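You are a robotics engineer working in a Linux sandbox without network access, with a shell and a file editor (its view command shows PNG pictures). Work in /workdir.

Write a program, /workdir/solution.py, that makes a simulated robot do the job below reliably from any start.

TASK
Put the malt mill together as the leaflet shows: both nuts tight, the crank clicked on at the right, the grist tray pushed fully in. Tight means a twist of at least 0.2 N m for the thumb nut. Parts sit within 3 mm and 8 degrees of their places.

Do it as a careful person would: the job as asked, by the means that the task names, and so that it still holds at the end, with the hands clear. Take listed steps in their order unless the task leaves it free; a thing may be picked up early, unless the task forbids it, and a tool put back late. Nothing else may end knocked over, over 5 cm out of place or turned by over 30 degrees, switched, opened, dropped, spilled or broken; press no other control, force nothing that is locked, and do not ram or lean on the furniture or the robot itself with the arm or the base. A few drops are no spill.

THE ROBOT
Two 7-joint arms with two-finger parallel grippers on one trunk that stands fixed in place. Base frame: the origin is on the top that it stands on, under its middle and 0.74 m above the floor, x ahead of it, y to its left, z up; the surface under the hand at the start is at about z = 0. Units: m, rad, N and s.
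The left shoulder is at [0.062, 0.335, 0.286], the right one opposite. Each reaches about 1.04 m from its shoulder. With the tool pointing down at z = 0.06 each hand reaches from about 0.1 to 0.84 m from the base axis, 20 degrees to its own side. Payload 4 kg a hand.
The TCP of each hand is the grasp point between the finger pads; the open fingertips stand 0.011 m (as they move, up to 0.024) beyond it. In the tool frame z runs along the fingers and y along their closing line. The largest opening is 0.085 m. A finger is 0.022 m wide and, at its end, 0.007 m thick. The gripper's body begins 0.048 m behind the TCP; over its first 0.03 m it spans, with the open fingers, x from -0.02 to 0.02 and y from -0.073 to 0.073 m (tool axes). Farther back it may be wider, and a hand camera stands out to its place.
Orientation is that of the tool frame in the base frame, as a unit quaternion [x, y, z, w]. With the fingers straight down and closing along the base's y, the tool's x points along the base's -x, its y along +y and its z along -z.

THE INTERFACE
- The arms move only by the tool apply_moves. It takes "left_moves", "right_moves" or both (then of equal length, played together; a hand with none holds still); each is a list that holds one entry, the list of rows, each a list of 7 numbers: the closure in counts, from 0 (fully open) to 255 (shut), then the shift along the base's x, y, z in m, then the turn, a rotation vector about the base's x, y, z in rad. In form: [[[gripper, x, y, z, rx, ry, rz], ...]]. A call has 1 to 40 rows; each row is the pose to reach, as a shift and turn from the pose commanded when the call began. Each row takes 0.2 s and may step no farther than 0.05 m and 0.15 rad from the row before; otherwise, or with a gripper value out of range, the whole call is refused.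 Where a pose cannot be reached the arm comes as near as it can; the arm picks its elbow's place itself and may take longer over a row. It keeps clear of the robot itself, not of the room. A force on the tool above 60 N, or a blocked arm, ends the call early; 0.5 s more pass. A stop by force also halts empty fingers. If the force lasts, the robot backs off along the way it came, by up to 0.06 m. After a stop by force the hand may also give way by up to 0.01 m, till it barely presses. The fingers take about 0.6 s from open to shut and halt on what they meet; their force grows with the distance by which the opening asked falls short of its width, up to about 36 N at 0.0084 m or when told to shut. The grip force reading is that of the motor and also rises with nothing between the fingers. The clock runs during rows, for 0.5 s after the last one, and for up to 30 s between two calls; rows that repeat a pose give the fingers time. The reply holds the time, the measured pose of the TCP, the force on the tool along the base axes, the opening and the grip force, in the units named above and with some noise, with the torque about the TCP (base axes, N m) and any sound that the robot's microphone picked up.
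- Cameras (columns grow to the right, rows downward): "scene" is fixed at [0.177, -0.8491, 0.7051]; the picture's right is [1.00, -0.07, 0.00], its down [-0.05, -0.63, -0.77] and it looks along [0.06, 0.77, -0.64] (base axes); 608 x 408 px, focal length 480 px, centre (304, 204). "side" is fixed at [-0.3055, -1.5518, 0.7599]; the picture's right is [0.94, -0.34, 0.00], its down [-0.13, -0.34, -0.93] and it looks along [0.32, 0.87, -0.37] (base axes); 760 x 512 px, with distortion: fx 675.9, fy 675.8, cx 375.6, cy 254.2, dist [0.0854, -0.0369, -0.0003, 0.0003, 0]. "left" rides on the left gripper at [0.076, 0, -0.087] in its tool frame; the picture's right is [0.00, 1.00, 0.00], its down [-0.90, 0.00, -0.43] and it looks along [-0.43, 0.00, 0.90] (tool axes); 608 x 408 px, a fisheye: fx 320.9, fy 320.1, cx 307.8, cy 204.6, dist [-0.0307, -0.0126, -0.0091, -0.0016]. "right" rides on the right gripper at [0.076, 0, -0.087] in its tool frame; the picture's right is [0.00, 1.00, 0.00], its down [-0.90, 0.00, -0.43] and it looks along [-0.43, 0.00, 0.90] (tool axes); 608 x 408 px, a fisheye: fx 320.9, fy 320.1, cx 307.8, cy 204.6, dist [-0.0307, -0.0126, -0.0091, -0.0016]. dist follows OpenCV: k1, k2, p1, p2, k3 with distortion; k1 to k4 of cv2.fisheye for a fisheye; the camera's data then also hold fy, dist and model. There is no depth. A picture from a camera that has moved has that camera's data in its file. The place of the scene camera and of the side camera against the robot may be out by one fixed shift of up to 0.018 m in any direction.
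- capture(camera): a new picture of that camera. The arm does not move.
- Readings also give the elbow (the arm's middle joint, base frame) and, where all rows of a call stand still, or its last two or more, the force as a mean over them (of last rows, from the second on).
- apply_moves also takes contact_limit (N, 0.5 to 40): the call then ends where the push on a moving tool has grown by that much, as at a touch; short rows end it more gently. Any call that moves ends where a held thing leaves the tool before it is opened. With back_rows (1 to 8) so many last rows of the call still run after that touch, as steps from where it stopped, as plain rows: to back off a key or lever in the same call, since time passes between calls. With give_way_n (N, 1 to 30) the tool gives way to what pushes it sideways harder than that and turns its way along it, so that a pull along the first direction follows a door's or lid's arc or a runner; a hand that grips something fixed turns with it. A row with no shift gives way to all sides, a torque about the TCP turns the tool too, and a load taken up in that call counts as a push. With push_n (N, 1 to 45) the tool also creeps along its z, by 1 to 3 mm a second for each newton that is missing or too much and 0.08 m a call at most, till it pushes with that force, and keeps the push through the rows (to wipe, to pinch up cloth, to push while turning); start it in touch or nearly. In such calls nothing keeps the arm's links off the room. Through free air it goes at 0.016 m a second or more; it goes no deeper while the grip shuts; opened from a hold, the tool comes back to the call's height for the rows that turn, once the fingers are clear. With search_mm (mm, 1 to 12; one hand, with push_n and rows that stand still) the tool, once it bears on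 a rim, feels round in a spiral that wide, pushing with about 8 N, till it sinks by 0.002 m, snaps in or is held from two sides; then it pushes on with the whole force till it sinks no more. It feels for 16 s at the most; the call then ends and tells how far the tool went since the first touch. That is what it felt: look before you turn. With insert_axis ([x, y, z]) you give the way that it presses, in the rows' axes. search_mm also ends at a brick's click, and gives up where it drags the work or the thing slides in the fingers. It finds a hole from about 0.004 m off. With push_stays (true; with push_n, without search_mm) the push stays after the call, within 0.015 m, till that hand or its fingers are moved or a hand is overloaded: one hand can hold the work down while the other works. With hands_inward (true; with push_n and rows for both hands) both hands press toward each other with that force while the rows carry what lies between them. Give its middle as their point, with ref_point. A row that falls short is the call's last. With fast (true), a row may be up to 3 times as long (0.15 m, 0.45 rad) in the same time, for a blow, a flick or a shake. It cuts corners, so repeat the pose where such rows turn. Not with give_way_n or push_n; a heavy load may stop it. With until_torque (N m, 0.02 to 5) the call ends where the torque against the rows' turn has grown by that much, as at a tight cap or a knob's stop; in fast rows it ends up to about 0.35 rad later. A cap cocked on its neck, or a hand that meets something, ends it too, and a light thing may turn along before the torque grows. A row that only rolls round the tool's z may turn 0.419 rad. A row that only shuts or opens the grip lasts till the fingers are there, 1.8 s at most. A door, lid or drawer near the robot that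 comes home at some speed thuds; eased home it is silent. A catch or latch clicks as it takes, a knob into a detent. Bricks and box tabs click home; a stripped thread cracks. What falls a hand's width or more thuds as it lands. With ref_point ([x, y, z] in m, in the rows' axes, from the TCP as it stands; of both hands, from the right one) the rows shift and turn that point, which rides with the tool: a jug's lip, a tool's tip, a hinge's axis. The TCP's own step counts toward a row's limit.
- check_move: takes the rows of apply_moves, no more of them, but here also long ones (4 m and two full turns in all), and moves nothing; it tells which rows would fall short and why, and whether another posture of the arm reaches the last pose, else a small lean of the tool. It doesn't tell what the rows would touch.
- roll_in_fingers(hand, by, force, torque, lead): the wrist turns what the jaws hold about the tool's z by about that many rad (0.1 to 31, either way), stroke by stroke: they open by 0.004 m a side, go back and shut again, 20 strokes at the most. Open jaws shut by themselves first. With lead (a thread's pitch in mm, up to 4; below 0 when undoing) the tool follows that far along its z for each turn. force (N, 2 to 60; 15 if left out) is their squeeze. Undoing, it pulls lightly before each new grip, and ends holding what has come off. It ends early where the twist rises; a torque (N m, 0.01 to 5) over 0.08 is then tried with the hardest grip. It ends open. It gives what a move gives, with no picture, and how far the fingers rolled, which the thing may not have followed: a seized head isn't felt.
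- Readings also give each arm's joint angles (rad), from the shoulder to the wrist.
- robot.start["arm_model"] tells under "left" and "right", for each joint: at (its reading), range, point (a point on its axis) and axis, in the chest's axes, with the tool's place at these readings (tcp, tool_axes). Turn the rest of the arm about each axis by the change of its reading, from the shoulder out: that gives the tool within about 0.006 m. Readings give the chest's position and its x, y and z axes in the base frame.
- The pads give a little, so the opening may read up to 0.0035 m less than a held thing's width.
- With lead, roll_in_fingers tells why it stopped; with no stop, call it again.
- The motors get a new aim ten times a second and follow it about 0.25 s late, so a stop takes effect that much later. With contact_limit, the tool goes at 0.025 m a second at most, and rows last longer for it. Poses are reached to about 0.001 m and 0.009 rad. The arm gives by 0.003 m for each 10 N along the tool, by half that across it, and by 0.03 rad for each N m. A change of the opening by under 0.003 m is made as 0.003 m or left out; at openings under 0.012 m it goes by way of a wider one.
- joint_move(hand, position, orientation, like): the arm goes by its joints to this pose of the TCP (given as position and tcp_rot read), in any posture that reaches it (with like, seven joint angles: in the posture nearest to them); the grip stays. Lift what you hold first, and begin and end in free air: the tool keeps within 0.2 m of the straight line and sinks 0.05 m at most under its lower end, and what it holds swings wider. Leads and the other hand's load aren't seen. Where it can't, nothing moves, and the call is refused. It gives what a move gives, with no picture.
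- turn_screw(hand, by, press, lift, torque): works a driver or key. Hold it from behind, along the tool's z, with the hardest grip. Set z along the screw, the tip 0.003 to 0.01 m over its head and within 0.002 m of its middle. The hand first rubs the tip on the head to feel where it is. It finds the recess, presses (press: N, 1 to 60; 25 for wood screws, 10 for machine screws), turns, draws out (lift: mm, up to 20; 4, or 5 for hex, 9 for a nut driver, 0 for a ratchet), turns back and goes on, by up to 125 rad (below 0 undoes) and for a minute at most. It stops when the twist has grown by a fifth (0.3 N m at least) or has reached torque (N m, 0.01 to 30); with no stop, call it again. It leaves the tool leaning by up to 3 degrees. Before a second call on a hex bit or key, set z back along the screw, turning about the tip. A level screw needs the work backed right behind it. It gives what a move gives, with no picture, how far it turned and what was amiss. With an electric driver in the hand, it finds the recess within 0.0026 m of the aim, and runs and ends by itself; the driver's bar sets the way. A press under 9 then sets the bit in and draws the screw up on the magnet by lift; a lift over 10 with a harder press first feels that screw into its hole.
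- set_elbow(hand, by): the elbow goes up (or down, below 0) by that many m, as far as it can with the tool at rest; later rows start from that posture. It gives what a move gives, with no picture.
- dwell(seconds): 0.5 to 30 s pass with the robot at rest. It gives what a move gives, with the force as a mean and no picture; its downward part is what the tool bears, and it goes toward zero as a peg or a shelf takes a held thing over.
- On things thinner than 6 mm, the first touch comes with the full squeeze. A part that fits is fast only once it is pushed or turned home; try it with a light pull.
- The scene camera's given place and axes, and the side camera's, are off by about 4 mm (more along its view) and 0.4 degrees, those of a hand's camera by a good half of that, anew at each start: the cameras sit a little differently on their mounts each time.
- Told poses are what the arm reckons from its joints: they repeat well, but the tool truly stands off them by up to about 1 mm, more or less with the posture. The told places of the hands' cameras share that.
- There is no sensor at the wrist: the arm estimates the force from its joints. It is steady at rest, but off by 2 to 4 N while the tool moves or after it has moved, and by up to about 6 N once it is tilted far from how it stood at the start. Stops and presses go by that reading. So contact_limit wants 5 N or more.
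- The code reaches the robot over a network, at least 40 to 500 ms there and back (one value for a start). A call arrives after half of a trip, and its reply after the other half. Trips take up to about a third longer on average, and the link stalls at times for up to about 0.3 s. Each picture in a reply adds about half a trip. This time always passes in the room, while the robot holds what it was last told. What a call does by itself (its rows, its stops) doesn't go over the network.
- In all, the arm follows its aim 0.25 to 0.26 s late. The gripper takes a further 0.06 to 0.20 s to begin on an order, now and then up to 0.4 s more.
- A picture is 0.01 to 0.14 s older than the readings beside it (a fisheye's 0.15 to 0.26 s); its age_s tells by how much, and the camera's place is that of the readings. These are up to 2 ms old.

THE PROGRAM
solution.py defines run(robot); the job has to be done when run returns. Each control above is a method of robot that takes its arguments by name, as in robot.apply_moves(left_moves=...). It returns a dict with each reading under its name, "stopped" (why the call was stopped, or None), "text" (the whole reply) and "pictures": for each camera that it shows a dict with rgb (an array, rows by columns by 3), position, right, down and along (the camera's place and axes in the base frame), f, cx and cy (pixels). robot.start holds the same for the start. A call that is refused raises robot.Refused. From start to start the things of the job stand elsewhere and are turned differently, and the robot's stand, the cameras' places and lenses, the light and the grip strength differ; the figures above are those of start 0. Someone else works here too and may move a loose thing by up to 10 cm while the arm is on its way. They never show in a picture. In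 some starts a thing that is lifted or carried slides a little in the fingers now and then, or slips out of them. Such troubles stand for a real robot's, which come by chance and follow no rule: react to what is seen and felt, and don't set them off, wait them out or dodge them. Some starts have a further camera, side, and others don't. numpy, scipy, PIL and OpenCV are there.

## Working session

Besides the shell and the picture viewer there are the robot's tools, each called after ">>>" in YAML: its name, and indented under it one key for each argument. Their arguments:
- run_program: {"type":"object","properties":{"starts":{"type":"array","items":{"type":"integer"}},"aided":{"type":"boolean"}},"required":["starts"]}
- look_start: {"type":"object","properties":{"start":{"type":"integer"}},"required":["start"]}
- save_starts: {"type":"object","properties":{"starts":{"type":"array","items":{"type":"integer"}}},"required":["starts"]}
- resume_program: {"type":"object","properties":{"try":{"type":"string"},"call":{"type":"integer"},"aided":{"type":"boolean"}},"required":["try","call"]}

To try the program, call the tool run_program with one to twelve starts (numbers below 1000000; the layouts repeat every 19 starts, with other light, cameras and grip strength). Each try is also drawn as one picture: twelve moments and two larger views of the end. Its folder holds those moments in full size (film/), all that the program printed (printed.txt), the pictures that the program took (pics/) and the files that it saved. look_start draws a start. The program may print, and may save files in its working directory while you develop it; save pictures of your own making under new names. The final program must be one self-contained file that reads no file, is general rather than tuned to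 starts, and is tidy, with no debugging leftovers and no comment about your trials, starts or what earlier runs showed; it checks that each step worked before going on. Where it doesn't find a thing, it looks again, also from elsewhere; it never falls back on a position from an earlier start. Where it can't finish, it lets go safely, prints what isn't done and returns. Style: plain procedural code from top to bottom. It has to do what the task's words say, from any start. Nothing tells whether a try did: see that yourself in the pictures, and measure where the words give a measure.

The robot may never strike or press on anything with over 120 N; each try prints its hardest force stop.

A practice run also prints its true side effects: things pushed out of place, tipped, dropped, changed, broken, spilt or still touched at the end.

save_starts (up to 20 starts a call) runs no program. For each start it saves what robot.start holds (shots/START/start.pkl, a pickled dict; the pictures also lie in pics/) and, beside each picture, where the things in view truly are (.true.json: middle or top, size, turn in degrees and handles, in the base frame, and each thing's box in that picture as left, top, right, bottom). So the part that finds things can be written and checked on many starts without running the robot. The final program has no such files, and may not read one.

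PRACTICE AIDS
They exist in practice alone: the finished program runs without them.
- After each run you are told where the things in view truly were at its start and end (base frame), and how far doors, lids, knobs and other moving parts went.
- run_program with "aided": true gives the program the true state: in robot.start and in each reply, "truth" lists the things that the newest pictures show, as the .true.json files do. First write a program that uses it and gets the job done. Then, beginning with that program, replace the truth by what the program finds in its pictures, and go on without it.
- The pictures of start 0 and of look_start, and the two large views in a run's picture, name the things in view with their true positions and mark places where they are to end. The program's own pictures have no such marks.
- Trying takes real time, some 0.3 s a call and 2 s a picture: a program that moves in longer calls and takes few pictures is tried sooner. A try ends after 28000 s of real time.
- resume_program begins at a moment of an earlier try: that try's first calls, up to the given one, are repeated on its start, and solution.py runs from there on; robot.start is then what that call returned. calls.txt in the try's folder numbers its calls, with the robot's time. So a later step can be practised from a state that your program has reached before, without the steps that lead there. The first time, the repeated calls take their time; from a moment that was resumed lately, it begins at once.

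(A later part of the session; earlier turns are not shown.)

```bash
cd /workdir; cat src/e_find.py
```

```text
# ---------------------------------------------------------------- finding things

LYING = [4 * MM, 4 * MM, 0, 0, 0, 0.08]
ASKEW = [4 * MM, 4 * MM, 4 * MM, 0.08, 0.08, 0.08]
PERIOD = {"nut": 0.1, "cap": PI, "hopper": PI, "guard": PI, "plate": PI, "rack": PI}
YELLOW = {"cap": True, "nut": True, "rack": True, "plate": False, "roller": False}
STANDS = {"roller": "cradle", "plate": "rack"}
SURE = {"roller": 0.28, "crank": 0.38, "guard": 0.36, "hopper": 0.42, "tray": 0.45, "nut": 0.48}


def square(point, half):
    return point[0] - half, point[0] + half, point[1] - half, point[1] + half


def is_yellow(name, views, T):
    """Whether the top of a thing at this pose has the colour of brass, copper or wood."""
    points = apply(T, shape(kind_of(name))["points"])
    top = points[points[:, 2] > points[:, 2].max() - 3 * MM]
    top = 0.7 * top + 0.3 * top.mean(0)
    colours = []
    for view in views:
        pixels = project(view, apply(inv(camera(view)), top[in_sight(view, name, top)])).round().astype(int)
        colours += [view["rgb"][v, u] / 1.0 for u, v in pixels]
    return np.mean([red > 1.25 * blue + 10 for red, _, blue in colours] or 0) > 0.4


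def plausible(name, views, T):
    """Whether a part at this pose would be clear of the table and of the other things, and has its colour."""
    kind = kind_of(name)
    return (bounds(name, T)[0, 2] > -3 * MM and clearance(shape(kind), T, (name, STANDS.get(kind), "trunk", "leaflet")) > -3 * MM
            and (kind not in YELLOW or YELLOW[kind] == is_yellow(name, views, T)))


def search(name, views, area, rest, count=8, sectors=1):
    """The places in an area where the views may show a part that lies as rest, as (merit, pose).

    Each sector of its turns gives that count of them."""
    yaws = np.arange(0, PERIOD.get(kind_of(name), 2 * PI) if abs(rest[2, 2]) > 0.99 else 2 * PI, 0.1)
    found = []
    for T, score in candidates(name, rest, views, area, yaws, count, min(sectors, len(yaws))):
        T, backing = fit(name, views, T, LYING)
        found.append((score * backing, T))
    return found


def best_first(found):
    return sorted(found, key=lambda hit: -hit[0])


def overview(hand, shift=0.0):
    """Tool poses high over a hand's half of the table."""
    return [aim((x - shift, (y - shift) * SIDE[hand], 0.36), SIDE[hand] * PI / 2)
            for x, y in ((0.34, 0.34), (0.42, 0.15), (0.25, -0.03))]


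def look_from(hand, choices):
    """One picture for each list of tool poses, from the first of them that the hand can get to."""
    use(hand)
    set_fingers(hand, OPEN)
    views = []
    for poses in choices:
        for T in poses:
            way = strain(hand, T) < 0.5 and room(hand, T, None) > 0.02 and route(hand, tool(hand), T, twist=twist_now(hand))
            if way and feasible(hand, way):
                play(hand, way + [T])
                views.append(look(hand))
                break
    return views


def look_round(point, away):
    """Pictures of a point from three sides and about that far away."""
    def facing(yaw, height, share):
        at = point + share * ([0.3, 0, point[2]] - point) + height * Z
        lean = np.cross(-Z, (point - at) / np.linalg.norm(point - at))
        return pose(at, lean) @ aim((0, 0, 0), yaw)

    hand = min(SIDE, key=lambda hand: abs(np.hypot(*(point - shoulder(hand))[:2]) - 0.42) - 0.06 * (hand == state["busy"]))
    return look_from(hand, [[facing(SIDE[hand] * (yaw + aside), away + more, share) for share, more, aside
                             in product((0, 0.25, 0.5), (0, 0.06, 0.14), (0, 0.6, -0.6))] for yaw in (0.5, 2.3, 4.1)])


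def find_frame(views):
    """Note where the frame stands, and with it the fixed things around; returns whether the views show it."""
    fits = [fit("frame", views, T, LYING)
            for T, _ in candidates("frame", np.eye(4), views, (0.2, 0.5, -0.25, 0.25), (-0.1, 0, 0.1), 3)]
    T = max(fits, key=lambda found: found[1])[0]
    if sum(fit("frame", [view], T, LYING, 4)[1] > 0.35 for view in views) >= 2:
        things.update(frame=T, wall=T, pipework=T)
    return "frame" in things


def find_leaflet(views):
    """Note where the leaflet stands behind the frame."""
    def best(poses, slack):
        return max((fit("leaflet", views, T, [0.02, 0.02, 0, 0, 0, 0.05], slack) for T in poses), key=lambda found: found[1])[0]

    x, y = things["frame"][:2, 3]
    area = x + 0.07, x + 0.18, y - 0.15, y + 0.15
    T = best([T for T, _ in candidates("leaflet", np.eye(4), views, area, np.linspace(-0.2, 0.2, 21), 12)], 14)
    things["leaflet"] = best([T @ flat(dx, 0) for dx in np.arange(-0.016, 0.041, 0.008)], 0)


def find_parts(views):
    """Note where the parts lie as they were laid out, the roller on its cradle and the plate in its rack."""
    y = things["frame"][1, 3]
    for name in ("hopper", "tray", "guard", "roller", "crank", "rack", "cap 1", "cap 2", "nut 1", "nut 2", "plate"):
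        area = square(things["rack"][:, 3], 0.01) if name == "plate" and "rack" in things else (0.04, 0.64, y - 0.42, y + 0.45)
        rest = raised(rests(name)[0], {"roller": 5.5 * MM, "plate": 4 * MM}.get(name, 0))
        for merit, T in best_first(search(name, views, area, rest)):
            if merit > (0.07 if name == "plate" else 0.16) and name not in things and plausible(name, views, T):
                things[name] = T
        if name == "roller" and name in things:
            things["cradle"] = raised(things[name], -rest[2, 3])


def survey():
    """Find the mill and its parts, and learn how each hand's camera sits."""
    for hand in SIDE:
        bearing, radius, _, twist = polar(hand, tool(hand), twist_now(hand))[:4]
        move(hand, from_polar(hand, bearing, min(radius, 0.36), 0.42, twist, 0, 0))
    for shift in (0.0, 0.04, -0.04):
        high = {}
        for hand in SIDE:
            use(hand)
            by_joints(hand, raised(overview(hand, shift)[0], 0.02))
            high[hand] = look_from(hand, [[T] for T in overview(hand, shift)])
        views = high["left"] + high["right"]
        if find_frame(views):
            break
    else:
        raise Stuck("the mill's frame was not found")
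    find_leaflet(views)
    for hand in ("right", "left"):
        close = look_from(hand, [[things["frame"] @ flat(0, 0, 0, SIDE[hand] * yaw) @ aim((0.014, 0, z)) for z in (0.175, 0.2)]
                                 for yaw in (0, 2.1, 4.2)])
        calibrate(hand, high[hand][1:] + close)
    find_leaflet(views)
    find_parts(views)


def closely(name, views, near):
    """The backing and the pose that close views give for a part at about this pose, however it lies or leans."""
    low, high = bounds(name, near)
    found = []
    for rest in rests(name):
        rest = raised(rest, max(0, low[2]))
        rest[:2, 3] = -bounds(name, rest).mean(0)[:2]
        found += search(name, views, square((low + high) / 2, 0.025), rest, 1, 8)
    fits = sorted((fit(name, views, T, LYING) for _, T in best_first(found)[:8]), key=lambda hit: -hit[1])
    for T, _ in fits[:3]:
        for turn in (0 * Z, 0.22 * X, -0.22 * X, 0.22 * Y, -0.22 * Y):
            middle = pose(bounds(name, T).mean(0))
            leaning = middle @ pose(turn=turn) @ inv(middle) @ T
            leaning = raised(leaning, bounds(name, T)[0, 2] - bounds(name, leaning)[0, 2])
            leaning, backing = fit(name, views, fit(name, views, leaning, ASKEW, 4)[0], ASKEW)
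            fits.append((leaning, 0.9 * backing))
    return max([(backing, T) for T, backing in fits if plausible(name, views, T)] + [(0, None)], key=lambda hit: hit[0])


def suspects(name, views, area):
    """The likeliest few places of a part in an area of the table or on top of the mill."""
    found = [hit for rest in rests(name) for hit in search(name, views, area, rest, 5)]
    for rest, height in product(rests(name)[:2], (0.07, 0.1, 0.115, 0.175, 0.195)):
        found += [(0.7 * merit, T) for merit, T in search(name, views, square(things["frame"][:, 3], 0.07), raised(rest, height), 1)]
    places = []
    for merit, T in best_first(found):
        if (merit > 0.05 and all(np.abs(bounds(name, T) - bounds(name, other)).mean() > 0.015 for other in places)
                and plausible(name, views, T)):
            places.append(T)
    return places[:3]


def find_again(name):
    """Look for a part round its last place, then over the whole table, and make sure of it from close by."""
    last, sure, best = things.pop(name, None), SURE.get(kind_of(name), 0.55), (0, None)
    for shift in ([] if last is None else [None]) + [0.0, 0.04, -0.04]:
        if shift is None:
            views, area = look_round(last[:3, 3] * [1, 1, 0], 0.28), square(last[:, 3], 0.2)
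        else:
            views = [view for hand in SIDE for view in look_from(hand, [[T] for T in overview(hand, shift)])]
            area = 0.0, 0.7, -0.65, 0.65
        for near in suspects(name, views, area) if views else ():
            close = best[0] < sure and look_round(bounds(name, near).mean(0), 0.13)
            if close:
                best = max(best, closely(name, close, near), key=lambda hit: hit[0])
        if best[0] > sure * (1 if shift is None else 0.7):
            things[name] = best[1]
            return
    raise Stuck("it was not found")
```

```bash
cd /workdir; cat src/f_job.py
```

```text
# ---------------------------------------------------------------- taking and putting

IN_HAND = [2 * MM, 0.4 * MM, 1.5 * MM, 0.015, 0.05, 0.015]
SEATED = [2 * MM, 2 * MM, 1.5 * MM, 0.03, 0.03, 0.03]


def push(hand, end, way, beyond=0.012, limit=10):
    """Go slowly to a pose and beyond it along a direction, till the tool meets something; returns how far it is short."""
    move(hand, flat(*way * beyond) @ end, 0.005, contact_limit=limit)
    return (end - tool(hand))[:3, 3] @ way


def frame_shift(view):
    """How this hand last saw the frame stand against its noted pose, which makes up for the arm's own small error."""
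    T, backing = fit("frame", [view], things["frame"], [1.2 * MM, 1.2 * MM, 0.5 * MM, 0, 0, 0.004], 6)
    if backing > 0.3:
        state["shift"][view["hand"]] = T @ inv(things["frame"])
    return state["shift"][view["hand"]]


def pick(name, hand, way):
    """Look at a part from where the hand comes in, and lift it."""
    set_fingers(hand, OPEN)
    travel(hand, backed(things[name] @ way["tool"], 0.09))
    round_on_top = kind_of(name) == "nut" and abs(things[name][2, 2]) > 0.9
    T, backing = fit(name, [look(hand)], things[name], LYING[:5] + [0 if round_on_top else 0.08], 12)
    if backing < 0.6 * SURE.get(kind_of(name), 0.55):
        raise Stuck("it is not where it was")
    things[name], grip = T, T @ way["tool"]
    set_fingers(hand, way["open"] * MM)
    move(hand, backed(grip, 0.04))
    if push(hand, grip, grip[:3, 2], 0) > 3 * MM:
        raise Stuck("the fingers met something on their way down")
    set_fingers(hand, 0)
    if not max(way["width"] / 2, way["width"] - 4 * MM) < reading(hand, "width") < way["width"] + 3 * MM:
        raise Stuck("the fingers did not close on it as they should")
    missed = (inv(grip) @ tool(hand))[:3, 3] * [1, 0, 1]
    state["load"] = {**way, "name": name, "from": T, "tool": way["tool"] @ pose(missed)}
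    move(hand, raised(tool(hand), 0.03), 0.015)
    check_hold(hand)


def take(name, goals, off):
    """Pick a part up in a way that serves for one of the goals, after shifting or turning it over if need be.

    Returns the hand and the goal."""
    for _ in range(4):
        plan = choose(name, goals, off)
        if plan:
            pick(name, *plan[:2])
            return plan[0], plan[2]
        spots = free_spots(name)
        plan = choose(name, spots, 0.03 * Z, goals) or choose(name, spots, 0.03 * Z)
        if plan is None:
            raise Stuck("no hand can take it")
        pick(name, *plan[:2])
        set_down(plan[0], plan[2])
    raise Stuck("no grasp serves for its seat")


def bring(hand, goal, off):
    """Carry the load to this shift off its goal, and line it up by sight; returns the tool's pose at the goal."""
    load, name = state["load"], state["load"]["name"]
    travel(hand, flat(*off) @ goal @ load["tool"])
    for _ in range(3):
        view = look(hand)
        T, backing = fit(name, [view], things[name], IN_HAND, 14, view["tool"])
        if backing > 0.25:
            things[name], load["tool"] = T, inv(T) @ view["tool"]
        end = frame_shift(view) @ goal @ load["tool"]
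        near = distance(tool(hand), flat(*off) @ end) < 3 * MM
        settle(hand, flat(*off) @ end)
        check_hold(hand)
        if near:
            break
    return end


def insert(hand, goal, off, beyond=0.012):
    """Lead the load to its goal from this shift off it; where it catches, feel for the way in, then look again."""
    way = -off / np.linalg.norm(off)
    for _ in range(3):
        end = bring(hand, goal, off)
        short = push(hand, end, way, beyond)
        check_hold(hand)
        if short > 2.5 * MM:
            play(hand, [tool(hand)] * 2, search_mm=3, push_n=10, insert_axis=way.tolist())
            check_hold(hand)
        short = (end - tool(hand))[:3, 3] @ way
        if short < 2.5 * MM:
            return
        move(hand, flat(*off + way * short) @ tool(hand), 0.015)
    raise Stuck("it does not go in")


def release(hand, away=None):
    """Open the fingers as far as there is room, and draw them back by this shift or else along their own axis."""
    load, T = state["load"], tool(hand)
    things[load["name"]], state["load"] = T @ inv(load["tool"]), None
    poses, least = [backed(T, by) for by in (0, 0.02, 0.06)], round(load["width"] / MM) + 4
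    set_fingers(hand, MM * next((mm for mm in range(load["open"], least, -2) if hand_fits(poses, mm, load["name"])), least))
    move(hand, backed(T, 0.07) if away is None else flat(*away) @ T, 0.02)


def set_down(hand, spot):
    name = state["load"]["name"]
    push(hand, bring(hand, spot, 0.03 * Z), -Z)
    release(hand)
    things[name] = spot


def sits(name, T, goal):
    return np.abs(bounds(name, T) - bounds(name, goal)).max() < 3 * MM


def check_seat(hand, name, goal):
    """Look at a part that was let go, and make sure that it sits on its seat."""
    set_fingers(hand, OPEN)
    view = look(hand)
    things[name], backing = fit(name, [view], goal, SEATED, 8)
    if backing < 0.25 or not sits(name, things[name], frame_shift(view) @ goal):
        raise Stuck("it does not sit on its seat")
    things[name] = goal


# ---------------------------------------------------------------- the steps of the leaflet

# kind -> (its seats in the frame in mm, its turns there, the height from which it is lowered)
SEATS = {"roller": ([(0, 0, 91.5)], [0], 0.04), "plate": ([(21, 0, 68)], [0, PI], 0.045),
         "cap": ([(0, 40, 98), (0, -40, 98)], [0, PI], 0.042),
         "nut": ([(-21, 40, 116), (-21, -40, 116)], np.arange(8) * PI / 4, 0.024),
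         "hopper": ([(21, 0, 110)], [0, PI], 0.028), "guard": ([(21, 0, 174)], [0, PI], 0.034)}


def lower_in(name):
    """Lower a part onto a free seat of its kind."""
    places, yaws, height = SEATS[kind_of(name)]
    twins = [T for other, T in things.items() if other != name and kind_of(other) == kind_of(name)]
    goals = [things["frame"] @ flat(*np.array(at) * MM, yaw) for at, yaw in product(places, yaws)]
    goals = [T for T in goals if all(distance(T, twin) > 0.015 for twin in twins)]
    if kind_of(name) == "cap":
        goals += [T @ pose((0, 0, 11.9 * MM), PI * X) for T in goals if abs(things[name][2, 2]) < 0.5]
    if not any(sits(name, things[name], goal) for goal in goals):
        hand, goal = take(name, [(T, 0) for T in goals], height * Z)
        insert(hand, goal, height * Z)
        release(hand)
        check_seat(hand, name, goal)


def spin(hand, angle, sink=0.0):
    """Let the tool sink a little along its axis, then roll it clockwise about that axis."""
    axis = tool(hand)[:3, 2]
    call("apply_moves", **{f"{hand}_moves": [[[state["closure"][hand], *(axis * sink).tolist(), *(axis * a).tolist()]
                                              for a in np.linspace(0, angle, int(abs(angle) / 0.38) + 2)]]})


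def tighten(name):
    """Run a nut down its stud with a light grip, turn on till its twist is felt, and give it a firm last twist."""
    hand, (x, y, z) = state["busy"], things[name][:3, 3]
    T = from_polar(hand, *polar(hand, aim((x, y, z + 3 * MM + fingertip(0.025))))[:3], 0, 0, 0)
    set_fingers(hand, OPEN)
    travel(hand, raised(T, 0.06))
    T[:2, 3] = fit(name, [look(hand)], things[name], [1.5 * MM, 1.5 * MM, 0, 0, 0, 0], 8)[0][:2, 3]
    set_fingers(hand, 0.035)
    if push(hand, T, -Z, 0) > 3 * MM:
        raise Stuck("the fingers met something on their way down")
    spin(hand, -2.2)
    for _ in range(8):
        set_fingers(hand, 0.021)
        spin(hand, 4.4)
        set_fingers(hand, 0.035)
        spin(hand, -4.4, 0.7 * MM)
    for _ in range(5):
        stopped = call("roll_in_fingers", hand=hand, by=4.0, force=60, torque=0.25, lead=1.0)["stopped"]
        state["closure"][hand] = closure_for(0.038)
        if "twist" in (stopped or ""):
            break
        spin(hand, -2.2 - SIDE[hand] * reading(hand, "joint angles")[6])
    else:
        raise Stuck("it does not come tight")
    call("roll_in_fingers", hand=hand, by=1.0, force=60, torque=0.42, lead=1.0)
    move(hand, raised(tool(hand), 0.07), 0.02)
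    check_seat(hand, name, things["frame"] @ flat(*(inv(things["frame"]) @ things[name])[:2, 3], 0.11))


def on_shaft(angle):
    """The crank's pose on the shaft; at angle 0 it hangs straight down."""
    return things["frame"] @ pose((0, -0.055, 0.0915), (0, PI / 2 + angle, 0))


def click_on(name):
    """Push the crank onto the roller's shaft till it clicks."""
    way = things["frame"][:3, 1]
    hand, goal = take(name, [(on_shaft(level + angle), abs(angle) / 2)
                             for level, angle in product((PI / 2, -PI / 2), (0, 0.2, -0.2))], -0.032 * way)
    state["readings"].pop("heard", None)
    insert(hand, goal, -0.032 * way)
    for limit in (20, 26, 32):
        if "snap" not in state["readings"].get("heard", ""):
            push(hand, tool(hand), way, 0.04, limit)
    if "snap" not in state["readings"].get("heard", ""):
        raise Stuck("it does not click")
    release(hand, (0, -0.05, 0.01))
    things[name] = on_shaft(0)


def let_hang(name):
    """Bring the crank's handle straight under the shaft, as the leaflet shows it."""
    def round_handle(angle):
        return aim(apply(on_shaft(angle), (0.06, -0.045, 0)), PI / 2, 0.55) @ flat(0, 0, 0.005 - fingertip(0.022))

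    hand, before, lead = "right", flat(0, -0.05, 0.02), 0.0
    use(hand)
    set_fingers(hand, OPEN)
    travel(hand, before @ round_handle(0))
    for allowed in (0.045, 0.045, 0.06, 0.06, 0.09, 0.13, 0.3):
        view = look(hand)
        T, backing = max((fit(name, [view], on_shaft(angle), [MM, 2 * MM, MM, 0, 0.1, 0], 6, on_shaft(0))
                          for angle in np.linspace(-0.6, 0.6, 13)), key=lambda found: found[1])
        angle = turn_of(inv(on_shaft(0)) @ T)[1]
        if backing < 0.22:
            break
        if abs(angle) < allowed:
            return
        lead = np.clip(lead - np.copysign(0.035, angle), -0.1, 0.1)
        set_fingers(hand, 0.045)
        move(hand, before @ round_handle(angle))
        move(hand, round_handle(angle), 0.005, contact_limit=10)
        set_fingers(hand, 0.022)
        move(hand, round_handle(lead), 0.005)
        set_fingers(hand, 0.045)
        move(hand, before @ round_handle(0), 0.02)
        set_fingers(hand, OPEN)
    raise Stuck("it does not hang on the shaft")


def slide_in(name):
    """Set the tray into the frame's opening."""
    off = -0.072 * things["frame"][:3, 0]
    hand, goal = take(name, [(things["frame"] @ flat(-0.027, 0, 0.01), 0)], off)
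    insert(hand, goal, off, 0)
    push(hand, tool(hand), -Z, 0.018)
    release(hand, (-0.03, 0, 0.04))


def push_home(name):
    """Push the tray in with shut fingers till it stops."""
    hand, way = state["busy"], things["frame"][:3, 0]
    T = things["frame"] @ aim((-0.0795, 0, 0.016), 0, 0.2) @ flat(0, 0, -fingertip(0))
    set_fingers(hand, 0)
    travel(hand, flat(*-0.045 * way) @ T)
    short = push(hand, T, way, limit=12)
    move(hand, flat(-0.04, 0, 0.03) @ T, 0.02)
    check_seat(hand, name, things["frame"] @ flat(0.001, 0, 0.004))
    if short > 2 * MM:
        raise Stuck("it stopped short")


STEPS = [(lower_in, "roller"), (lower_in, "plate"), (lower_in, "cap 1"), (lower_in, "cap 2"),
         (lower_in, "nut 1"), (tighten, "nut 1"), (lower_in, "nut 2"), (tighten, "nut 2"),
         (lower_in, "hopper"), (lower_in, "guard"), (click_on, "crank"), (let_hang, "crank"),
         (slide_in, "tray"), (push_home, "tray")]


def free_hand():
    """Put back what the busy hand holds, or else open it and draw it back."""
    hand = state["busy"]
    if state["load"]:
        set_down(hand, state["load"]["from"])
    else:
        set_fingers(hand, min(OPEN, reading(hand, "width") + 0.01))
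        if room(hand, tool(hand), None) < 0.02:
            move(hand, backed(tool(hand), 0.05), 0.02)


def persist(step, name):
    """Do a step; where it goes wrong, free the hand, look for the part if it is still loose, and begin again."""
    for attempt in range(8):
        try:
            if attempt:
                free_hand()
            if attempt > 1:
                park(state["busy"])
            if name not in things or (attempt and step in (lower_in, click_on, slide_in)):
                find_again(name)
            return step(name)
        except Stuck as trouble:
            print(f"{name}: {trouble}")
    raise Stuck(f"the {name} could not be put on")


def clear_hands():
    """Let go of everything, and take both hands out to the sides."""
    for action, *arguments in ((free_hand,), (park, "left"), (park, "right")):
        try:
            action(*arguments)
        except (Stuck, state["robot"].Refused) as trouble:
            print(trouble)


def run(robot):
    things.clear()
    things["trunk"] = np.eye(4)
    state.update(robot=robot, readings=dict(robot.start), busy=None, load=None,
                 mount={hand: np.eye(4) for hand in SIDE}, shift={hand: np.eye(4) for hand in SIDE},
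                 closure={hand: closure_for(robot.start[f"{hand}_width"]) for hand in SIDE})
    steps = list(STEPS)
    try:
        survey()
        while steps:
            persist(*steps[0])
            steps.pop(0)
        print("The mill is put together.")
    except (Stuck, robot.Refused) as trouble:
        print(f"Not done ({trouble}):", ", ".join(dict.fromkeys(name for _, name in steps)))
    clear_hands()
```

```bash
cd /workdir; cat dev/hook.py dev/drop.py dev/digest.sh dev/load.py dev/show.py dev/crops.py dev/t16.py; ls runs | tail -60; du -sh runs; free -m; nproc; df -h /workdir
```

```text
# development wrapper: logs calls, fits and truth into log.txt, and keeps the views
exec(open('/workdir/dev/load.py').read())
import traceback,builtins,copy,os
LOG=open('log.txt','w'); VIEWS=[]; SNAP={}; NCALL=[0]
def log(*a): builtins.print(*a,file=LOG,flush=True)
def print(*a): log('PRINT',*a); builtins.print(*[str(x)[:150] for x in a])
def mm(v): return '('+','.join(f'{x/MM:.1f}' for x in v)+')'
def dg(v): return '('+','.join(f'{np.degrees(x):.1f}' for x in v)+')'
_call=call
def call(control,**a):
    r=_call(control,**a); NCALL[0]+=1
    h=a.get('hand') or ('left' if 'left_moves' in a else 'right')
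    if r['stopped'] or 'heard' in r or control=='roll_in_fingers' or 'contact_limit' in a or 'push_n' in a:
        ex={k:v for k,v in r.items() if not k.startswith(('left','right','chest','text','truth','pictures','stop','arm_model')) and k!='t'}
        log(f"    {control[:5]} t{r['t']} {h[0]} p{mm(r[h+'_position'])} F{r[h+'_force']} w{r[h+'_width']/MM:.1f} q{np.round(r[h+'_joint angles'],1)}",ex,'touch' if 'force on the tool changed' in (r['stopped'] or '') else (r['stopped'] or '')[:150])
        if 'search_mm' in a: log('      ',[l for l in r['text'].split('\n') if not l.startswith(('left','right','chest','t:'))])
    return r
_look=look
def look(hand):
    v=_look(hand); v['id']=len(VIEWS); v['t']=state['readings']['t']; v['fits']=[]; VIEWS.append(v); v['things']=dict(things); v['mount']=dict(state['mount'])
    return v
_fit=fit; QUIET=[0]
def fit(name,views,T,spread,slack=0,axes=None):
    U,b=_fit(name,views,T,spread,slack,axes)
    if not QUIET[0]:
        A=pose(T[:3,3]) if axes is None else axes
        d=A[:3,:3].T@(U[:3,3]-T[:3,3]); r=A[:3,:3].T@turn_of(U@inv(T))
        log(f"    fit {name} v{[v['id'] for v in views]} b{b:.2f} d{mm(d)} r{dg(r)} at{mm(U[:3,3])}")
        for v in views: v['fits'].append((name,T,U,b))
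    return U,b
def _quiet(f):
    def g(*a,**k):
        QUIET[0]+=1
        try: r=f(*a,**k)
        finally: QUIET[0]-=1
        if f.__name__=='find_parts': log('  parts',{n:mm(T[:2,3]) for n,T in things.items()})
        if f.__name__=='suspects': log('    suspects',[v['id'] for v in a[1]],[mm(bounds(a[0],T).mean(0)) for T in r])
        if f.__name__=='closely': log('    closely',[v['id'] for v in a[1]],round(r[0],2),r[1] is not None and (mm(bounds(a[0],r[1]).mean(0)),tilt(r[1]))); [v['fits'].append((a[0],a[2],r[1],r[0])) for v in a[1] if r[1] is not None]
        return r
    return g
def tilt(T): return round(np.degrees(np.arccos(np.clip(T[2,2],-1,1))))
for _n in ('find_parts','find_frame','find_leaflet','suspects','closely'): globals()[_n]=_quiet(globals()[_n])
_choose=choose; _feasible=feasible; NF=[0]
def feasible(*a): NF[0]+=1; return _feasible(*a)
def choose(name,goals,off,*a):
    t0=time.process_time(); n=NF[0]; r=_choose(name,goals,off,*a)
    log(f'  choose {name} of {len(goals)} cpu {time.process_time()-t0:.1f} checks {NF[0]-n}',r and (r[0],'lean',180-tilt(things[name]@r[1]['tool']),180-tilt(r[2]@r[1]['tool']),'to',mm(r[2][:3,3]),tilt(r[2])))
    return r
def _trace(f):
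    def g(*a,**k):
        log(f"{'' if f.__name__=='persist' else '  '}{f.__name__} t{state['readings']['t']}",*[getattr(x,'__name__',x) for x in a if isinstance(x,str) or callable(x)],*[f"cost {x['cost']:.1f} w{x['width']/MM:.0f}" for x in a if isinstance(x,dict)])
        if f.__name__=='persist': SNAP[state['readings']['t']]=(a[0].__name__,a[1],dict(things),copy.deepcopy({k:v for k,v in state.items() if k not in('robot','readings')}))
        try: r=f(*a,**k)
        except Exception as e:
            if f.__name__=='persist' or not isinstance(e,Stuck): log('EXC',repr(e),'' if isinstance(e,Stuck) else traceback.format_exc()[-700:])
            raise
        if f.__name__=='calibrate': log('    ',round(r,2),mm(things['frame'][:3,3]),mm(state['mount'][a[0]][:3,3]))
        if f.__name__=='pick': log('    width',reading(a[1],'width'),'grip',reading(a[1],'grip_force'))
        if f.__name__=='persist' and 'truth' in state['robot'].start:
            tr=state['robot'].capture(camera='scene').get('truth',[]); log('  TRUTH',[(t['centre'],t['yaw'],t['tilt']) for t in tr if kind_of(a[1]) in t['name']])
        return r
    return g
for _n in ('persist','pick','bring','release','set_down','check_seat','free_hand','find_again','calibrate'): globals()[_n]=_trace(globals()[_n])
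_run=run
def run(robot):
    t0=time.time()
    try: _run(robot)
    finally:
        log('END t',state['readings']['t'],'real',round(time.time()-t0),state['readings'].get('stops so far'))
        for v in VIEWS: v.pop('image',None); v['rgb']=cv2.imencode('.png',v['rgb'])[1]
        pickle.dump((VIEWS,SNAP),open('views.pkl','wb'))
# development: lets chosen parts go in mid-carry
import random
RND=random.Random(start_no()*7+SEED); DROPPED=set()
_play=play
def play(hand,poses,**o):
    L=state['load']
    if L and L['name'] in DROP and L['name'] not in DROPPED and len(poses)>8 and not o and distance(poses[0],poses[-1])>0.08:
        DROPPED.add(L['name'])
        k=RND.randint(3,min(20,len(poses)-2))
        rows=rows_for(hand,poses[:min(40,k+4)])
        rows=rows[:next((i for i,r in enumerate(rows) if np.linalg.norm(r[4:])>2.9),len(rows))]; k=min(k,len(rows)-1)
        for r in rows[k:]: r[0]=closure_for(L['width']+0.005)
        call('apply_moves',**{f'{hand}_moves':[rows]}); state['closure'][hand]=rows[-1][0]
        call('dwell',seconds=0.6)
        T=poses[k]@inv(L['tool'])
        rows=[[255,0,0,0,0,0,0]]; call('apply_moves',**{f'{hand}_moves':[rows]}); state['closure'][hand]=255.0
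        log('DROP',L['name'],f'row {k}/{len(poses)} from',mm(T[:3,3]),'to',truth_of(L['name']))
        return 'the held thing left the tool'
    return _play(hand,poses,**o)
def truth_of(name):
    tr=state['robot'].capture(camera='scene').get('truth',[])
    return [(t['centre'],t['yaw'],t['tilt']) for t in tr if kind_of(name) in t['name']]

STEPS=[s for s in STEPS if s[0].__name__ not in('tighten','let_hang')]
_persist=persist
def persist(step,name):
    try: _persist(step,name)
    except Stuck as e:
        print('FAILED',name,truth_of(name))
        try: free_hand()
        except Stuck: pass
builtins_print=builtins.print
def print(*a):
    log('PRINT',*a)
    if 'slipped' not in str(a[0]): builtins_print(*[str(x)[:110] for x in a])
#!/bin/bash
# short form of a log
grep -E "DROP|PRINT|suspects|closely|choose|set_down|TRUTH|EXC|END" runs/$1/log.txt | sed -e 's/\[\([0-9]*\), [0-9, ]*\]/v\1/' -e "s/'//g" -e 's/  */ /g' -e 's/\.[0-9]\([,)]\)/\1/g' | cut -c1-${2:-150}
import glob,pickle,time
for _f in sorted(glob.glob('/workdir/src/[a-z]_*.py')): exec(compile(open(_f).read(),_f,'exec'))
np.set_printoptions(precision=4, suppress=True, linewidth=200)
def brief(h,tag=''):
    r=state['readings']; print(tag,h[0],'t',r['t'],'p',r[h+'_position'],'tw',round(twist_now(h),1),round(polar(h,tool(h))[3],1),'F',r[h+'_force'],'T',r[h+'_ft_torque'],'w',r[h+'_width'],'q',np.round(r[h+'_joint angles'],1),(r['stopped'] or '')[:90],r.pop('heard',''))
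def where(name):
    r=state['robot'].capture(camera='scene'); print('   truth',name,[(t['centre'],t['yaw'],t['tilt'],t['foot_top_z']) for t in r.get('truth',[]) if name in t['name']])
SHOTS=[]
def shot(h,name=None):
    r=state['robot'].capture(camera=h); p=r['pictures'][h]
    SHOTS.append((name,h,p,{k:v for k,v in {**state['readings'],**r}.items() if k not in('pictures','text')}))
def dump(name='shots.pkl'): pickle.dump(SHOTS,open(name,'wb'))
def begin(robot):
    state.update(robot=robot,readings=dict(robot.start),closure={h:float(np.clip(255*(1-robot.start[h+'_width']/0.0853),0,255)) for h in SIDE},busy='right',mount={h:np.eye(4) for h in SIDE})
def from_truth(L):
    out={}; D=np.radians
    for t in L:
        x,y,z=t['centre']; a=D(t['yaw']); n=t['name'].split()[-1]
        if n=='roller': out[n]=flat(x,y+0.0115,0.0225); out['cradle']=flat(x,y+0.0115); out['frame']=flat(x-0.049,y+0.2605); out['wall']=out['frame']; out['trunk']=np.eye(4)
        if n=='plate': out[n]=flat(x,y,0.004); out['rack']=flat(x,y)
        if n in('cap','nut'):
            k=n+' 1' if n+' 1' not in out else n+' 2'; out[k]=flat(x,y,0,a+PI/2)
        if n in('hopper','guard'): out[n]=flat(x,y,0,a+PI/2)
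        if n=='crank': out[n]=flat(x,y,0.011,a)@flat(-0.030,0.0315)
        if n=='tray': out[n]=flat(x,y,0,a+PI/2)@flat(0.0115,0)
        if n=='leaflet' and y>-0.25: out[n]=flat(x,y,0,a+PI/2)@flat(-0.0965,0)
    return out
def true_layout(k):
    import sys; sys.path.insert(0,'/workdir/dev'); from lay import layout
    return from_truth(layout(k%19).values())

def pack(views): return [{k:v for k,v in w.items() if k!='image'} for w in views]
def unpack(views):
    for v in views: v['image']=cv2.GaussianBlur(v['rgb'].astype(np.float32),(0,0),0.6)
    return views
def draw(view,items,scale=2,gamma=1.0):
    im=cv2.resize(view['rgb'][:,:,::-1],None,fx=scale,fy=scale,interpolation=cv2.INTER_CUBIC)
    im=(255*(im/255.)**gamma).astype(np.uint8)
    for name,T in items:
        i=visible(view,name,T)
        for u,v in (project(view,apply(inv(camera(view))@T,shape(kind_of(name))['points'][i]))+0.5)*scale-0.5:
            cv2.circle(im,(int(u*16),int(v*16)),14,(0,255,0),-1,cv2.LINE_AA,4)
    return im[::-1,::-1].copy()
def start_no():
    import os; return int(os.getcwd().split('start')[-1])

def pic_views(run):
    import json,os
    out=[]
    for f in sorted(glob.glob(f'/workdir/runs/{run}/pics/*.json')):
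        n,h=os.path.basename(f)[:-5].split('_')[:2]
        if h not in SIDE or int(n)==0 or 'true' in f: continue
        v=json.load(open(f)); v['rgb']=cv2.imread(f[:-5]+'.png')[:,:,::-1].copy()
        axes=Rotation.from_matrix(np.stack([v['right'],v['down'],v['along']],1)); told=pose(v['position'],axes.as_rotvec())
        cam=np.eye(4); cam[:3,:3]=Rotation.from_matrix(np.stack([[0,1,0],[-0.904,0,-0.4275],[-0.4275,0,0.904]],1)).as_matrix(); cam[:3,3]=(0.076,0,-0.087)
        v.update(hand=h,told=told,tool=told@inv(cam),width=85,id=int(n)); out.append(v)
    return unpack(out)
# usage: show.py run ids...   draws the fits logged for these views
exec(open('/workdir/dev/load.py').read())
import sys
def views_of(run):
    V,S=pickle.load(open(f'/workdir/runs/{run}/views.pkl','rb'))
    for v in V: v['rgb']=cv2.imdecode(v['rgb'],1)
    return unpack(V)
def restore(v): things.clear(); things.update(v['things']); state['mount']=v['mount']
if __name__=='__main__':
    ims=[]
    for a in sys.argv[1:]:
        if '_' in a: V=views_of(a); continue
        v=V[int(a)]; restore(v); im=draw(v,[(n,U) for n,T,U,b in v['fits']],2,0.8)
        cv2.putText(im,a+' '+' '.join(f'{n} {b:.2f}' for n,T,U,b in v['fits']),(120,30),0,0.9,(0,255,255),2); ims.append(im[:,108:-108])
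    while len(ims)%2 and len(ims)>1: ims.append(ims[0]*0)
    im=ims[0] if len(ims)==1 else np.vstack([np.hstack(ims[i:i+2]) for i in range(0,len(ims),2)])
    cv2.imwrite('/workdir/pics/v.png',im)
# usage: crops.py run view x y z  ...  zoomed crops round a point (mm)
exec(open('/workdir/dev/show.py').read().split("if __name__")[0])
a=sys.argv[1:]; ims=[]; cache={}
for i in range(0,len(a),5):
    V=cache.setdefault(a[i],None) or views_of(a[i]); cache[a[i]]=V
    v=V[int(a[i+1])]; restore(v); u,w=project(v,apply(inv(camera(v)),np.array([float(x) for x in a[i+2:i+5]])*MM)).round().astype(int)
    im=cv2.copyMakeBorder(v['rgb'],200,200,200,200,0)[w+150:w+250,u+150:u+250,::-1]
    ims.append(cv2.resize(im,None,fx=4,fy=4,interpolation=cv2.INTER_CUBIC))
while len(ims)%3: ims.append(ims[0]*0)
cv2.imwrite('/workdir/pics/v.png',np.vstack([np.hstack(ims[i:i+3]) for i in range(0,len(ims),3)]))
# offline planning for each rest of each part at a few places (all rows taken as reachable)
exec(open('/workdir/dev/show.py').read().split("if __name__")[0])
V,S=pickle.load(open('/workdir/runs/020_start40/views.pkl','rb'))
feasible=lambda *a:True; use=lambda h:None
def tilt(T): return round(np.degrees(np.arccos(np.clip(T[2,2],-1,1))))
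class Done(Exception): pass
def pick(name,hand,way): print(f"{hand[0]} w{way['width']/MM:.0f} c{way['cost']:.1f} lean{180-tilt(things[name]@way['tool'])}",end=' ')
def set_down(hand,spot): things[NAME]=spot; print(f'-> down {tilt(spot)} |',end=' ')
def insert(hand,goal,off,b=0): print('-> seat',end=' '); raise Done
rd={}
for h in SIDE:
    T=from_polar(h,0.95*SIDE[h],0.33,0.40,0.5,0,0); rd.update({f'{h}_position':T[:3,3],f'{h}_tcp_rot':Rotation.from_matrix(T[:3,:3]).as_quat(),f'{h}_width':OPEN,f'{h}_joint angles':[0,0,0,0,0,0,0.5]})
for t,(step,NAME,th,st) in S.items():
    if step not in('lower_in','click_on') or NAME.endswith('2') or (len(sys.argv)>1 and NAME not in sys.argv[1:]): continue
    for rest in rests(NAME):
        for yaw in (0.4,2.2,4.0):
            things.clear(); things.update(th); things['pipework']=things['frame']; state.update(st); state['readings']=rd
            for k in list(things):
                if k!=NAME and k not in('frame','wall','trunk') and np.hypot(*(things[k][:2,3]-(0.22,0.1)))<0.14: things.pop(k)
            things[NAME]=flat(0.22,0.1,0,yaw)@rest; t0=time.time(); print(NAME,tilt(rest),yaw,':',end=' ')
            try: globals()[step](NAME)
            except Done: pass
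            except Stuck as e: print('STUCK',e,end=' ')
            print(f'{time.time()-t0:.0f}s',flush=True)
014_start27
015_start1
015_start10
015_start4
016_start1
016_start10
016_start4
017_start4
018_start4
019_start38
019_start40
019_start41
019_start42
019_start43
019_start44
019_start45
019_start46
019_start47
019_start49
019_start50
019_start51
020_start38
020_start40
021_start39
021_start48
021_start52
021_start53
021_start54
021_start55
021_start56
021_start58
022_start38
022_start40
022_start47
022_start50
023_start100
023_start101
023_start102
023_start103
023_start104
023_start105
023_start106
023_start107
023_start108
023_start109
023_start110
023_start111
024_start38
025_start102
025_start103
025_start108
025_start110
025_start112
025_start113
025_start114
025_start115
025_start116
025_start117
025_start118
025_start119
3.2G	runs
               total        used        free      shared  buff/cache   available
Mem:            3984         304        3752          13         102        3680
Swap:              0           0           0
2
Filesystem      Size  Used Avail Use% Mounted on
/dev/vda        252G  4.8G   77G   6% /
```

View /workdir/start0/pics/000_scene.png

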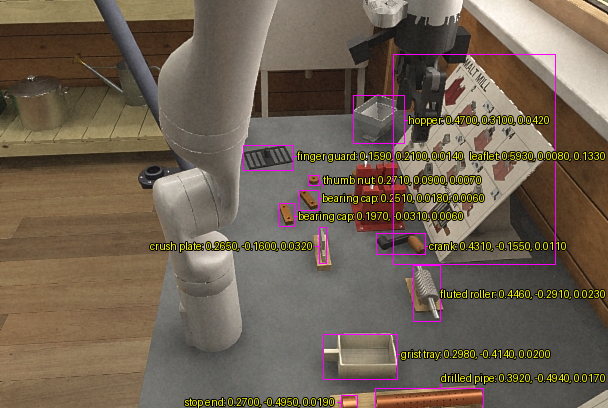

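```bash
cd /workdir; for d in runs/019_* runs/020_* runs/021_* runs/022_* runs/023_* runs/024_*; do n=$(grep -c "slipped" $d/printed.txt 2>/dev/null); echo -n "$(basename $d):$n "; done; echo; ls runs/023_start108 runs/023_start108/film | head -40; grep -h -i -E "slip|left the tool|left the" runs/023_*/printed.txt | sort | uniq -c; head -c 1500 runs/023_start108/calls.txt
```

```text
019_start38:0 019_start40:1 019_start41:0 019_start42:0 019_start43:0 019_start44:0 019_start45:0 019_start46:0 019_start47:0 019_start49:0 019_start50:2 019_start51:0 020_start38:0 020_start40:2 021_start39:0 021_start48:0 021_start52:0 021_start53:0 021_start54:0 021_start55:0 021_start56:0 021_start58:0 022_start38:0 022_start40:3 022_start47:0 022_start50:0 023_start100:0 023_start101:0 023_start102:0 023_start103:0 023_start104:1 023_start105:0 023_start106:2 023_start107:0 023_start108:1 023_start109:2 023_start110:2 023_start111:1 024_start38:0 
runs/023_start108:
calls.txt
film
film.png
pics
printed.txt
solution.py

runs/023_start108/film:
00_0s.png
01_22s.png
02_55s.png
03_71s.png
04_97s.png
05_142s.png
06_174s.png
07_221s.png
08_261s.png
09_307s.png
10_390s.png
11_458s.png
      1 cap 1: it slipped out of the fingers
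      2 cap 2: it slipped out of the fingers
      1 crank: it slipped out of the fingers
      1 hopper: it slipped out of the fingers
      1 nut 1: it slipped out of the fingers
      1 roller: it slipped out of the fingers
      2 tray: it slipped out of the fingers
1 1.1 s apply_moves
2 2.3 s apply_moves
3 7.8 s apply_moves
4 10.4 s apply_moves
5 12.0 s joint_move
6 15.4 s joint_move
7 16.4 s apply_moves
8 16.8 s check_move
9 18.4 s apply_moves
10 18.7 s capture
11 19.2 s check_move
12 22.4 s apply_moves
13 22.7 s capture
14 23.1 s check_move
15 26.5 s apply_moves
16 26.8 s capture
17 34.0 s apply_moves
18 36.4 s joint_move
19 40.6 s joint_move
20 41.6 s apply_moves
21 41.9 s check_move
22 43.5 s apply_moves
23 43.8 s capture
24 44.3 s check_move
25 47.5 s apply_moves
26 47.8 s capture
27 48.2 s check_move
28 51.6 s apply_moves
29 52.0 s capture
30 54.7 s check_move
31 59.0 s apply_moves
32 59.3 s capture
33 59.8 s check_move
34 64.8 s apply_moves
35 65.1 s capture
36 65.5 s check_move
37 70.6 s apply_moves
38 70.9 s capture
39 78.2 s apply_moves
40 81.0 s joint_move
41 81.3 s check_move
42 87.7 s apply_moves
43 90.3 s apply_moves
44 90.6 s capture
45 91.0 s check_move
46 96.8 s apply_moves
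47 97.1 s capture
48 97.6 s check_move
49 102.6 s apply_moves
50 102.9 s capture
51 125.1 s apply_moves
52 127.0 s joint_move
53 127.4 s check_move
54 128.1 s check_move
55 133.7 s apply_moves
56 134.0 s capture
57 135.6 s apply_moves
58 137.4 s apply_moves
59 140.4 s apply_moves
60 142.1 s apply_moves
61 143.9 s apply_moves
62 146.2 s apply_moves
63 147.4 s apply_moves
64 149.4 s apply_moves
65 151.1 s apply_moves
66 151.4 s check_move
67 154.9 s apply_moves
68 155.2 s capture
69 155.8 s check_move
70 160.5 s apply_moves
71 160.8 s capture
72 161.2 
```

```bash
cd /workdir; for k in 102 103 108 110 112 113 114 115 116 117 118 119; do echo "== $k"; grep -E "^DROP|FAILED" runs/025_start$k/log.txt | sed -e 's/\.[0-9]\([,)]\)/\1/g' | cut -c1-170; done
```

```text
== 102
DROP roller row 11/14 from (347,20,137) to [([0.335, 0.009, 0.104], 0, 90)]
DROP plate row 5/29 from (245,-92,60) to [([0.342, -0.079, 0.005], -19, 86)]
== 103
DROP roller row 5/13 from (331,-101,137) to [([0.334, -0.123, 0.017], -178, 90)]
DROP plate row 8/29 from (217,-78,100) to [([0.216, -0.08, 0.028], -142, 0)]
DROP cap 1 row 7/13 from (293,4,160) to [([0.131, 0.017, 0.006], 70, 0), ([0.191, -0.051, 0.006], -104, 0)]
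DROP cap 2 row 9/12 from (296,-20,140) to [([0.198, 0.03, 0.006], 52, 180), ([0.297, 0.06, 0.104], 90, 0)]
DROP nut 1 row 5/11 from (245,103,140) to [([0.332, 0.106, 0.007], -23, 0), ([0.16, 0.078, 0.007], -142, 0)]
DROP nut 2 row 5/12 from (211,44,140) to [([0.276, 0.06, 0.123], -22, 0), ([0.215, 0.041, 0.007], -161, 0)]
== 108
DROP roller row 9/14 from (412,-57,177) to [([0.51, -0.167, 0.017], 33, 90)]
DROP plate row 20/29 from (391,-60,160) to [([0.379, -0.027, 0.102], 106, 51)]
PRINT FAILED plate [([0.379, -0.027, 0.102], 106, 51)]
DROP cap 1 row 8/21 from (365,63,161) to [([0.381, 0.084, 0.009], 118, 90), ([0.143, -0.015, 0.006], -150, 0)]
== 110
DROP roller row 9/14 from (408,43,177) to [([0.375, -0.061, 0.017], 160, 90)]
PRINT FAILED roller [([0.375, -0.061, 0.017], 160, 90)]
DROP plate row 5/13 from (338,-14,140) to [([0.363, -0.027, 0.036], 75, 90)]
== 112
DROP roller row 11/14 from (397,-29,137) to [([0.397, -0.041, 0.092], 0, 90)]
== 113
DROP roller row 12/14 from (348,-80,131) to [([0.347, -0.092, 0.092], -180, 90)]
PRINT FAILED roller [([0.347, -0.091, 0.092], -180, 90)]
DROP plate row 19/29 from (334,181,42) to [([0.338, 0.219, 0.003], 57, 90)]
DROP cap 1 row 15/18 from (348,-40,140) to [([0.17, -0.116, 0.006], -74, 0), ([0.358, -0.054, 0.115], -180, 93)]
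== 114
DROP roller row 6/14 from (440,-141,157) to [([0.444, -0.149, 0.024], 109, 109)]
== 115
DROP roller row 10/14 from (400,62,157) to [([0.397, 0.06, 0.092], 0, 90)]
== 116
DROP roller row 5/14 from (444,-121,137) to [([0.447, -0.143, 0.017], 176, 90)]
DROP plate row 3/29 from (277,-99,40) to [([0.311, -0.099, 0.003], -89, 90)]
DROP cap 1 row 15/29 from (338,175,40) to [([0.348, 0.165, 0.006], 170, 0), ([0.246, -0.013, 0.006], 35, 0)]
DROP cap 2 row 15/36 from (312,-23,120) to [([0.397, 0.06, 0.104], 90, 0), ([0.306, -0.022, 0.006], 167, 0)]
DROP nut 1 row 5/11 from (344,108,140) to [([0.351, 0.11, 0.013], 87, 90), ([0.455, 0.136, 0.007], -57, 0)]
== 117
DROP roller row 6/14 from (431,-35,157) to [([0.386, -0.053, 0.017], 9, 90)]
DROP plate row 13/29 from (338,7,160) to [([0.151, 0.006, 0.028], 6, 0)]
PRINT FAILED plate [([0.151, 0.006, 0.028], 6, 0)]
DROP cap 1 row 7/11 from (395,115,160) to [([0.238, 0.262, 0.006], 134, 0), ([0.377, 0.07, 0.013], -75, 90)]
PRINT FAILED cap 1 [([0.238, 0.262, 0.006], 134, 0), ([0.377, 0.07, 0.013], -75, 90)]
DROP cap 2 row 10/16 from (383,66,180) to [([0.269, 0.05, 0.006], -132, 0), ([0.377, 0.07, 0.013], 20, 90)]
DROP nut 1 row 6/23 from (397,218,40) to [([0.454, 0.288, 0.007], 103, 0), ([0.38, 0.249, 0.007], 78, 180)]
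PRINT FAILED nut 1 []
DROP nut 2 row 9/23 from (431,203,80) to []
DROP hopper row 6/14 from (302,124,140) to []
PRINT FAILED hopper []
DROP guard row 15/19 from (421,79,220) to []
PRINT FAILED guard []
DROP crank row 7/14 from (316,-34,110) to []
DROP tray row 4/46 from (357,-237,44) to []
PRINT FAILED tray [([0.353, 0.068, 0.024], -87, 0)]
== 118
DROP roller row 8/14 from (417,18,177) to [([0.426, -0.09, 0.017], 169, 90)]
DROP plate row 11/29 from (326,-4,120) to [([0.331, 0.014, 0.006], -18, 89)]
DROP cap 1 row 18/32 from (409,57,163) to [([0.558, 0.366, 0.006], -8, 0), ([0.351, -0.025, 0.009], -133, 90)]
DROP cap 2 row 12/18 from (439,71,160) to [([0.516, -0.016, 0.006], -12, 180), ([0.398, 0.109, 0.104], 90, 0)]
DROP nut 1 row 3/13 from (243,239,100) to [([0.234, 0.247, 0.007], -88, 0), ([0.157, 0.159, 0.007], -87, 0)]
DROP nut 2 row 11/13 from (376,30,140) to [([0.376, 0.11, 0.123], -88, 0), ([0.376, 0.03, 0.123], -90, 0)]
PRINT FAILED nut 2 [([0.376, 0.11, 0.123], -88, 0), ([0.376, 0.03, 0.123], -90, 0)]
DROP hopper row 18/39 from (318,61,160) to [([0.212, 0.25, 0.042], 99, 180)]
PRINT FAILED hopper [([0.212, 0.25, 0.042], 99, 180)]
DROP guard row 18/21 from (418,70,200) to [([0.524, 0.039, 0.042], -96, 55)]
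== 119
DROP roller row 7/14 from (425,-8,177) to [([0.446, -0.069, 0.017], -154, 90)]
```

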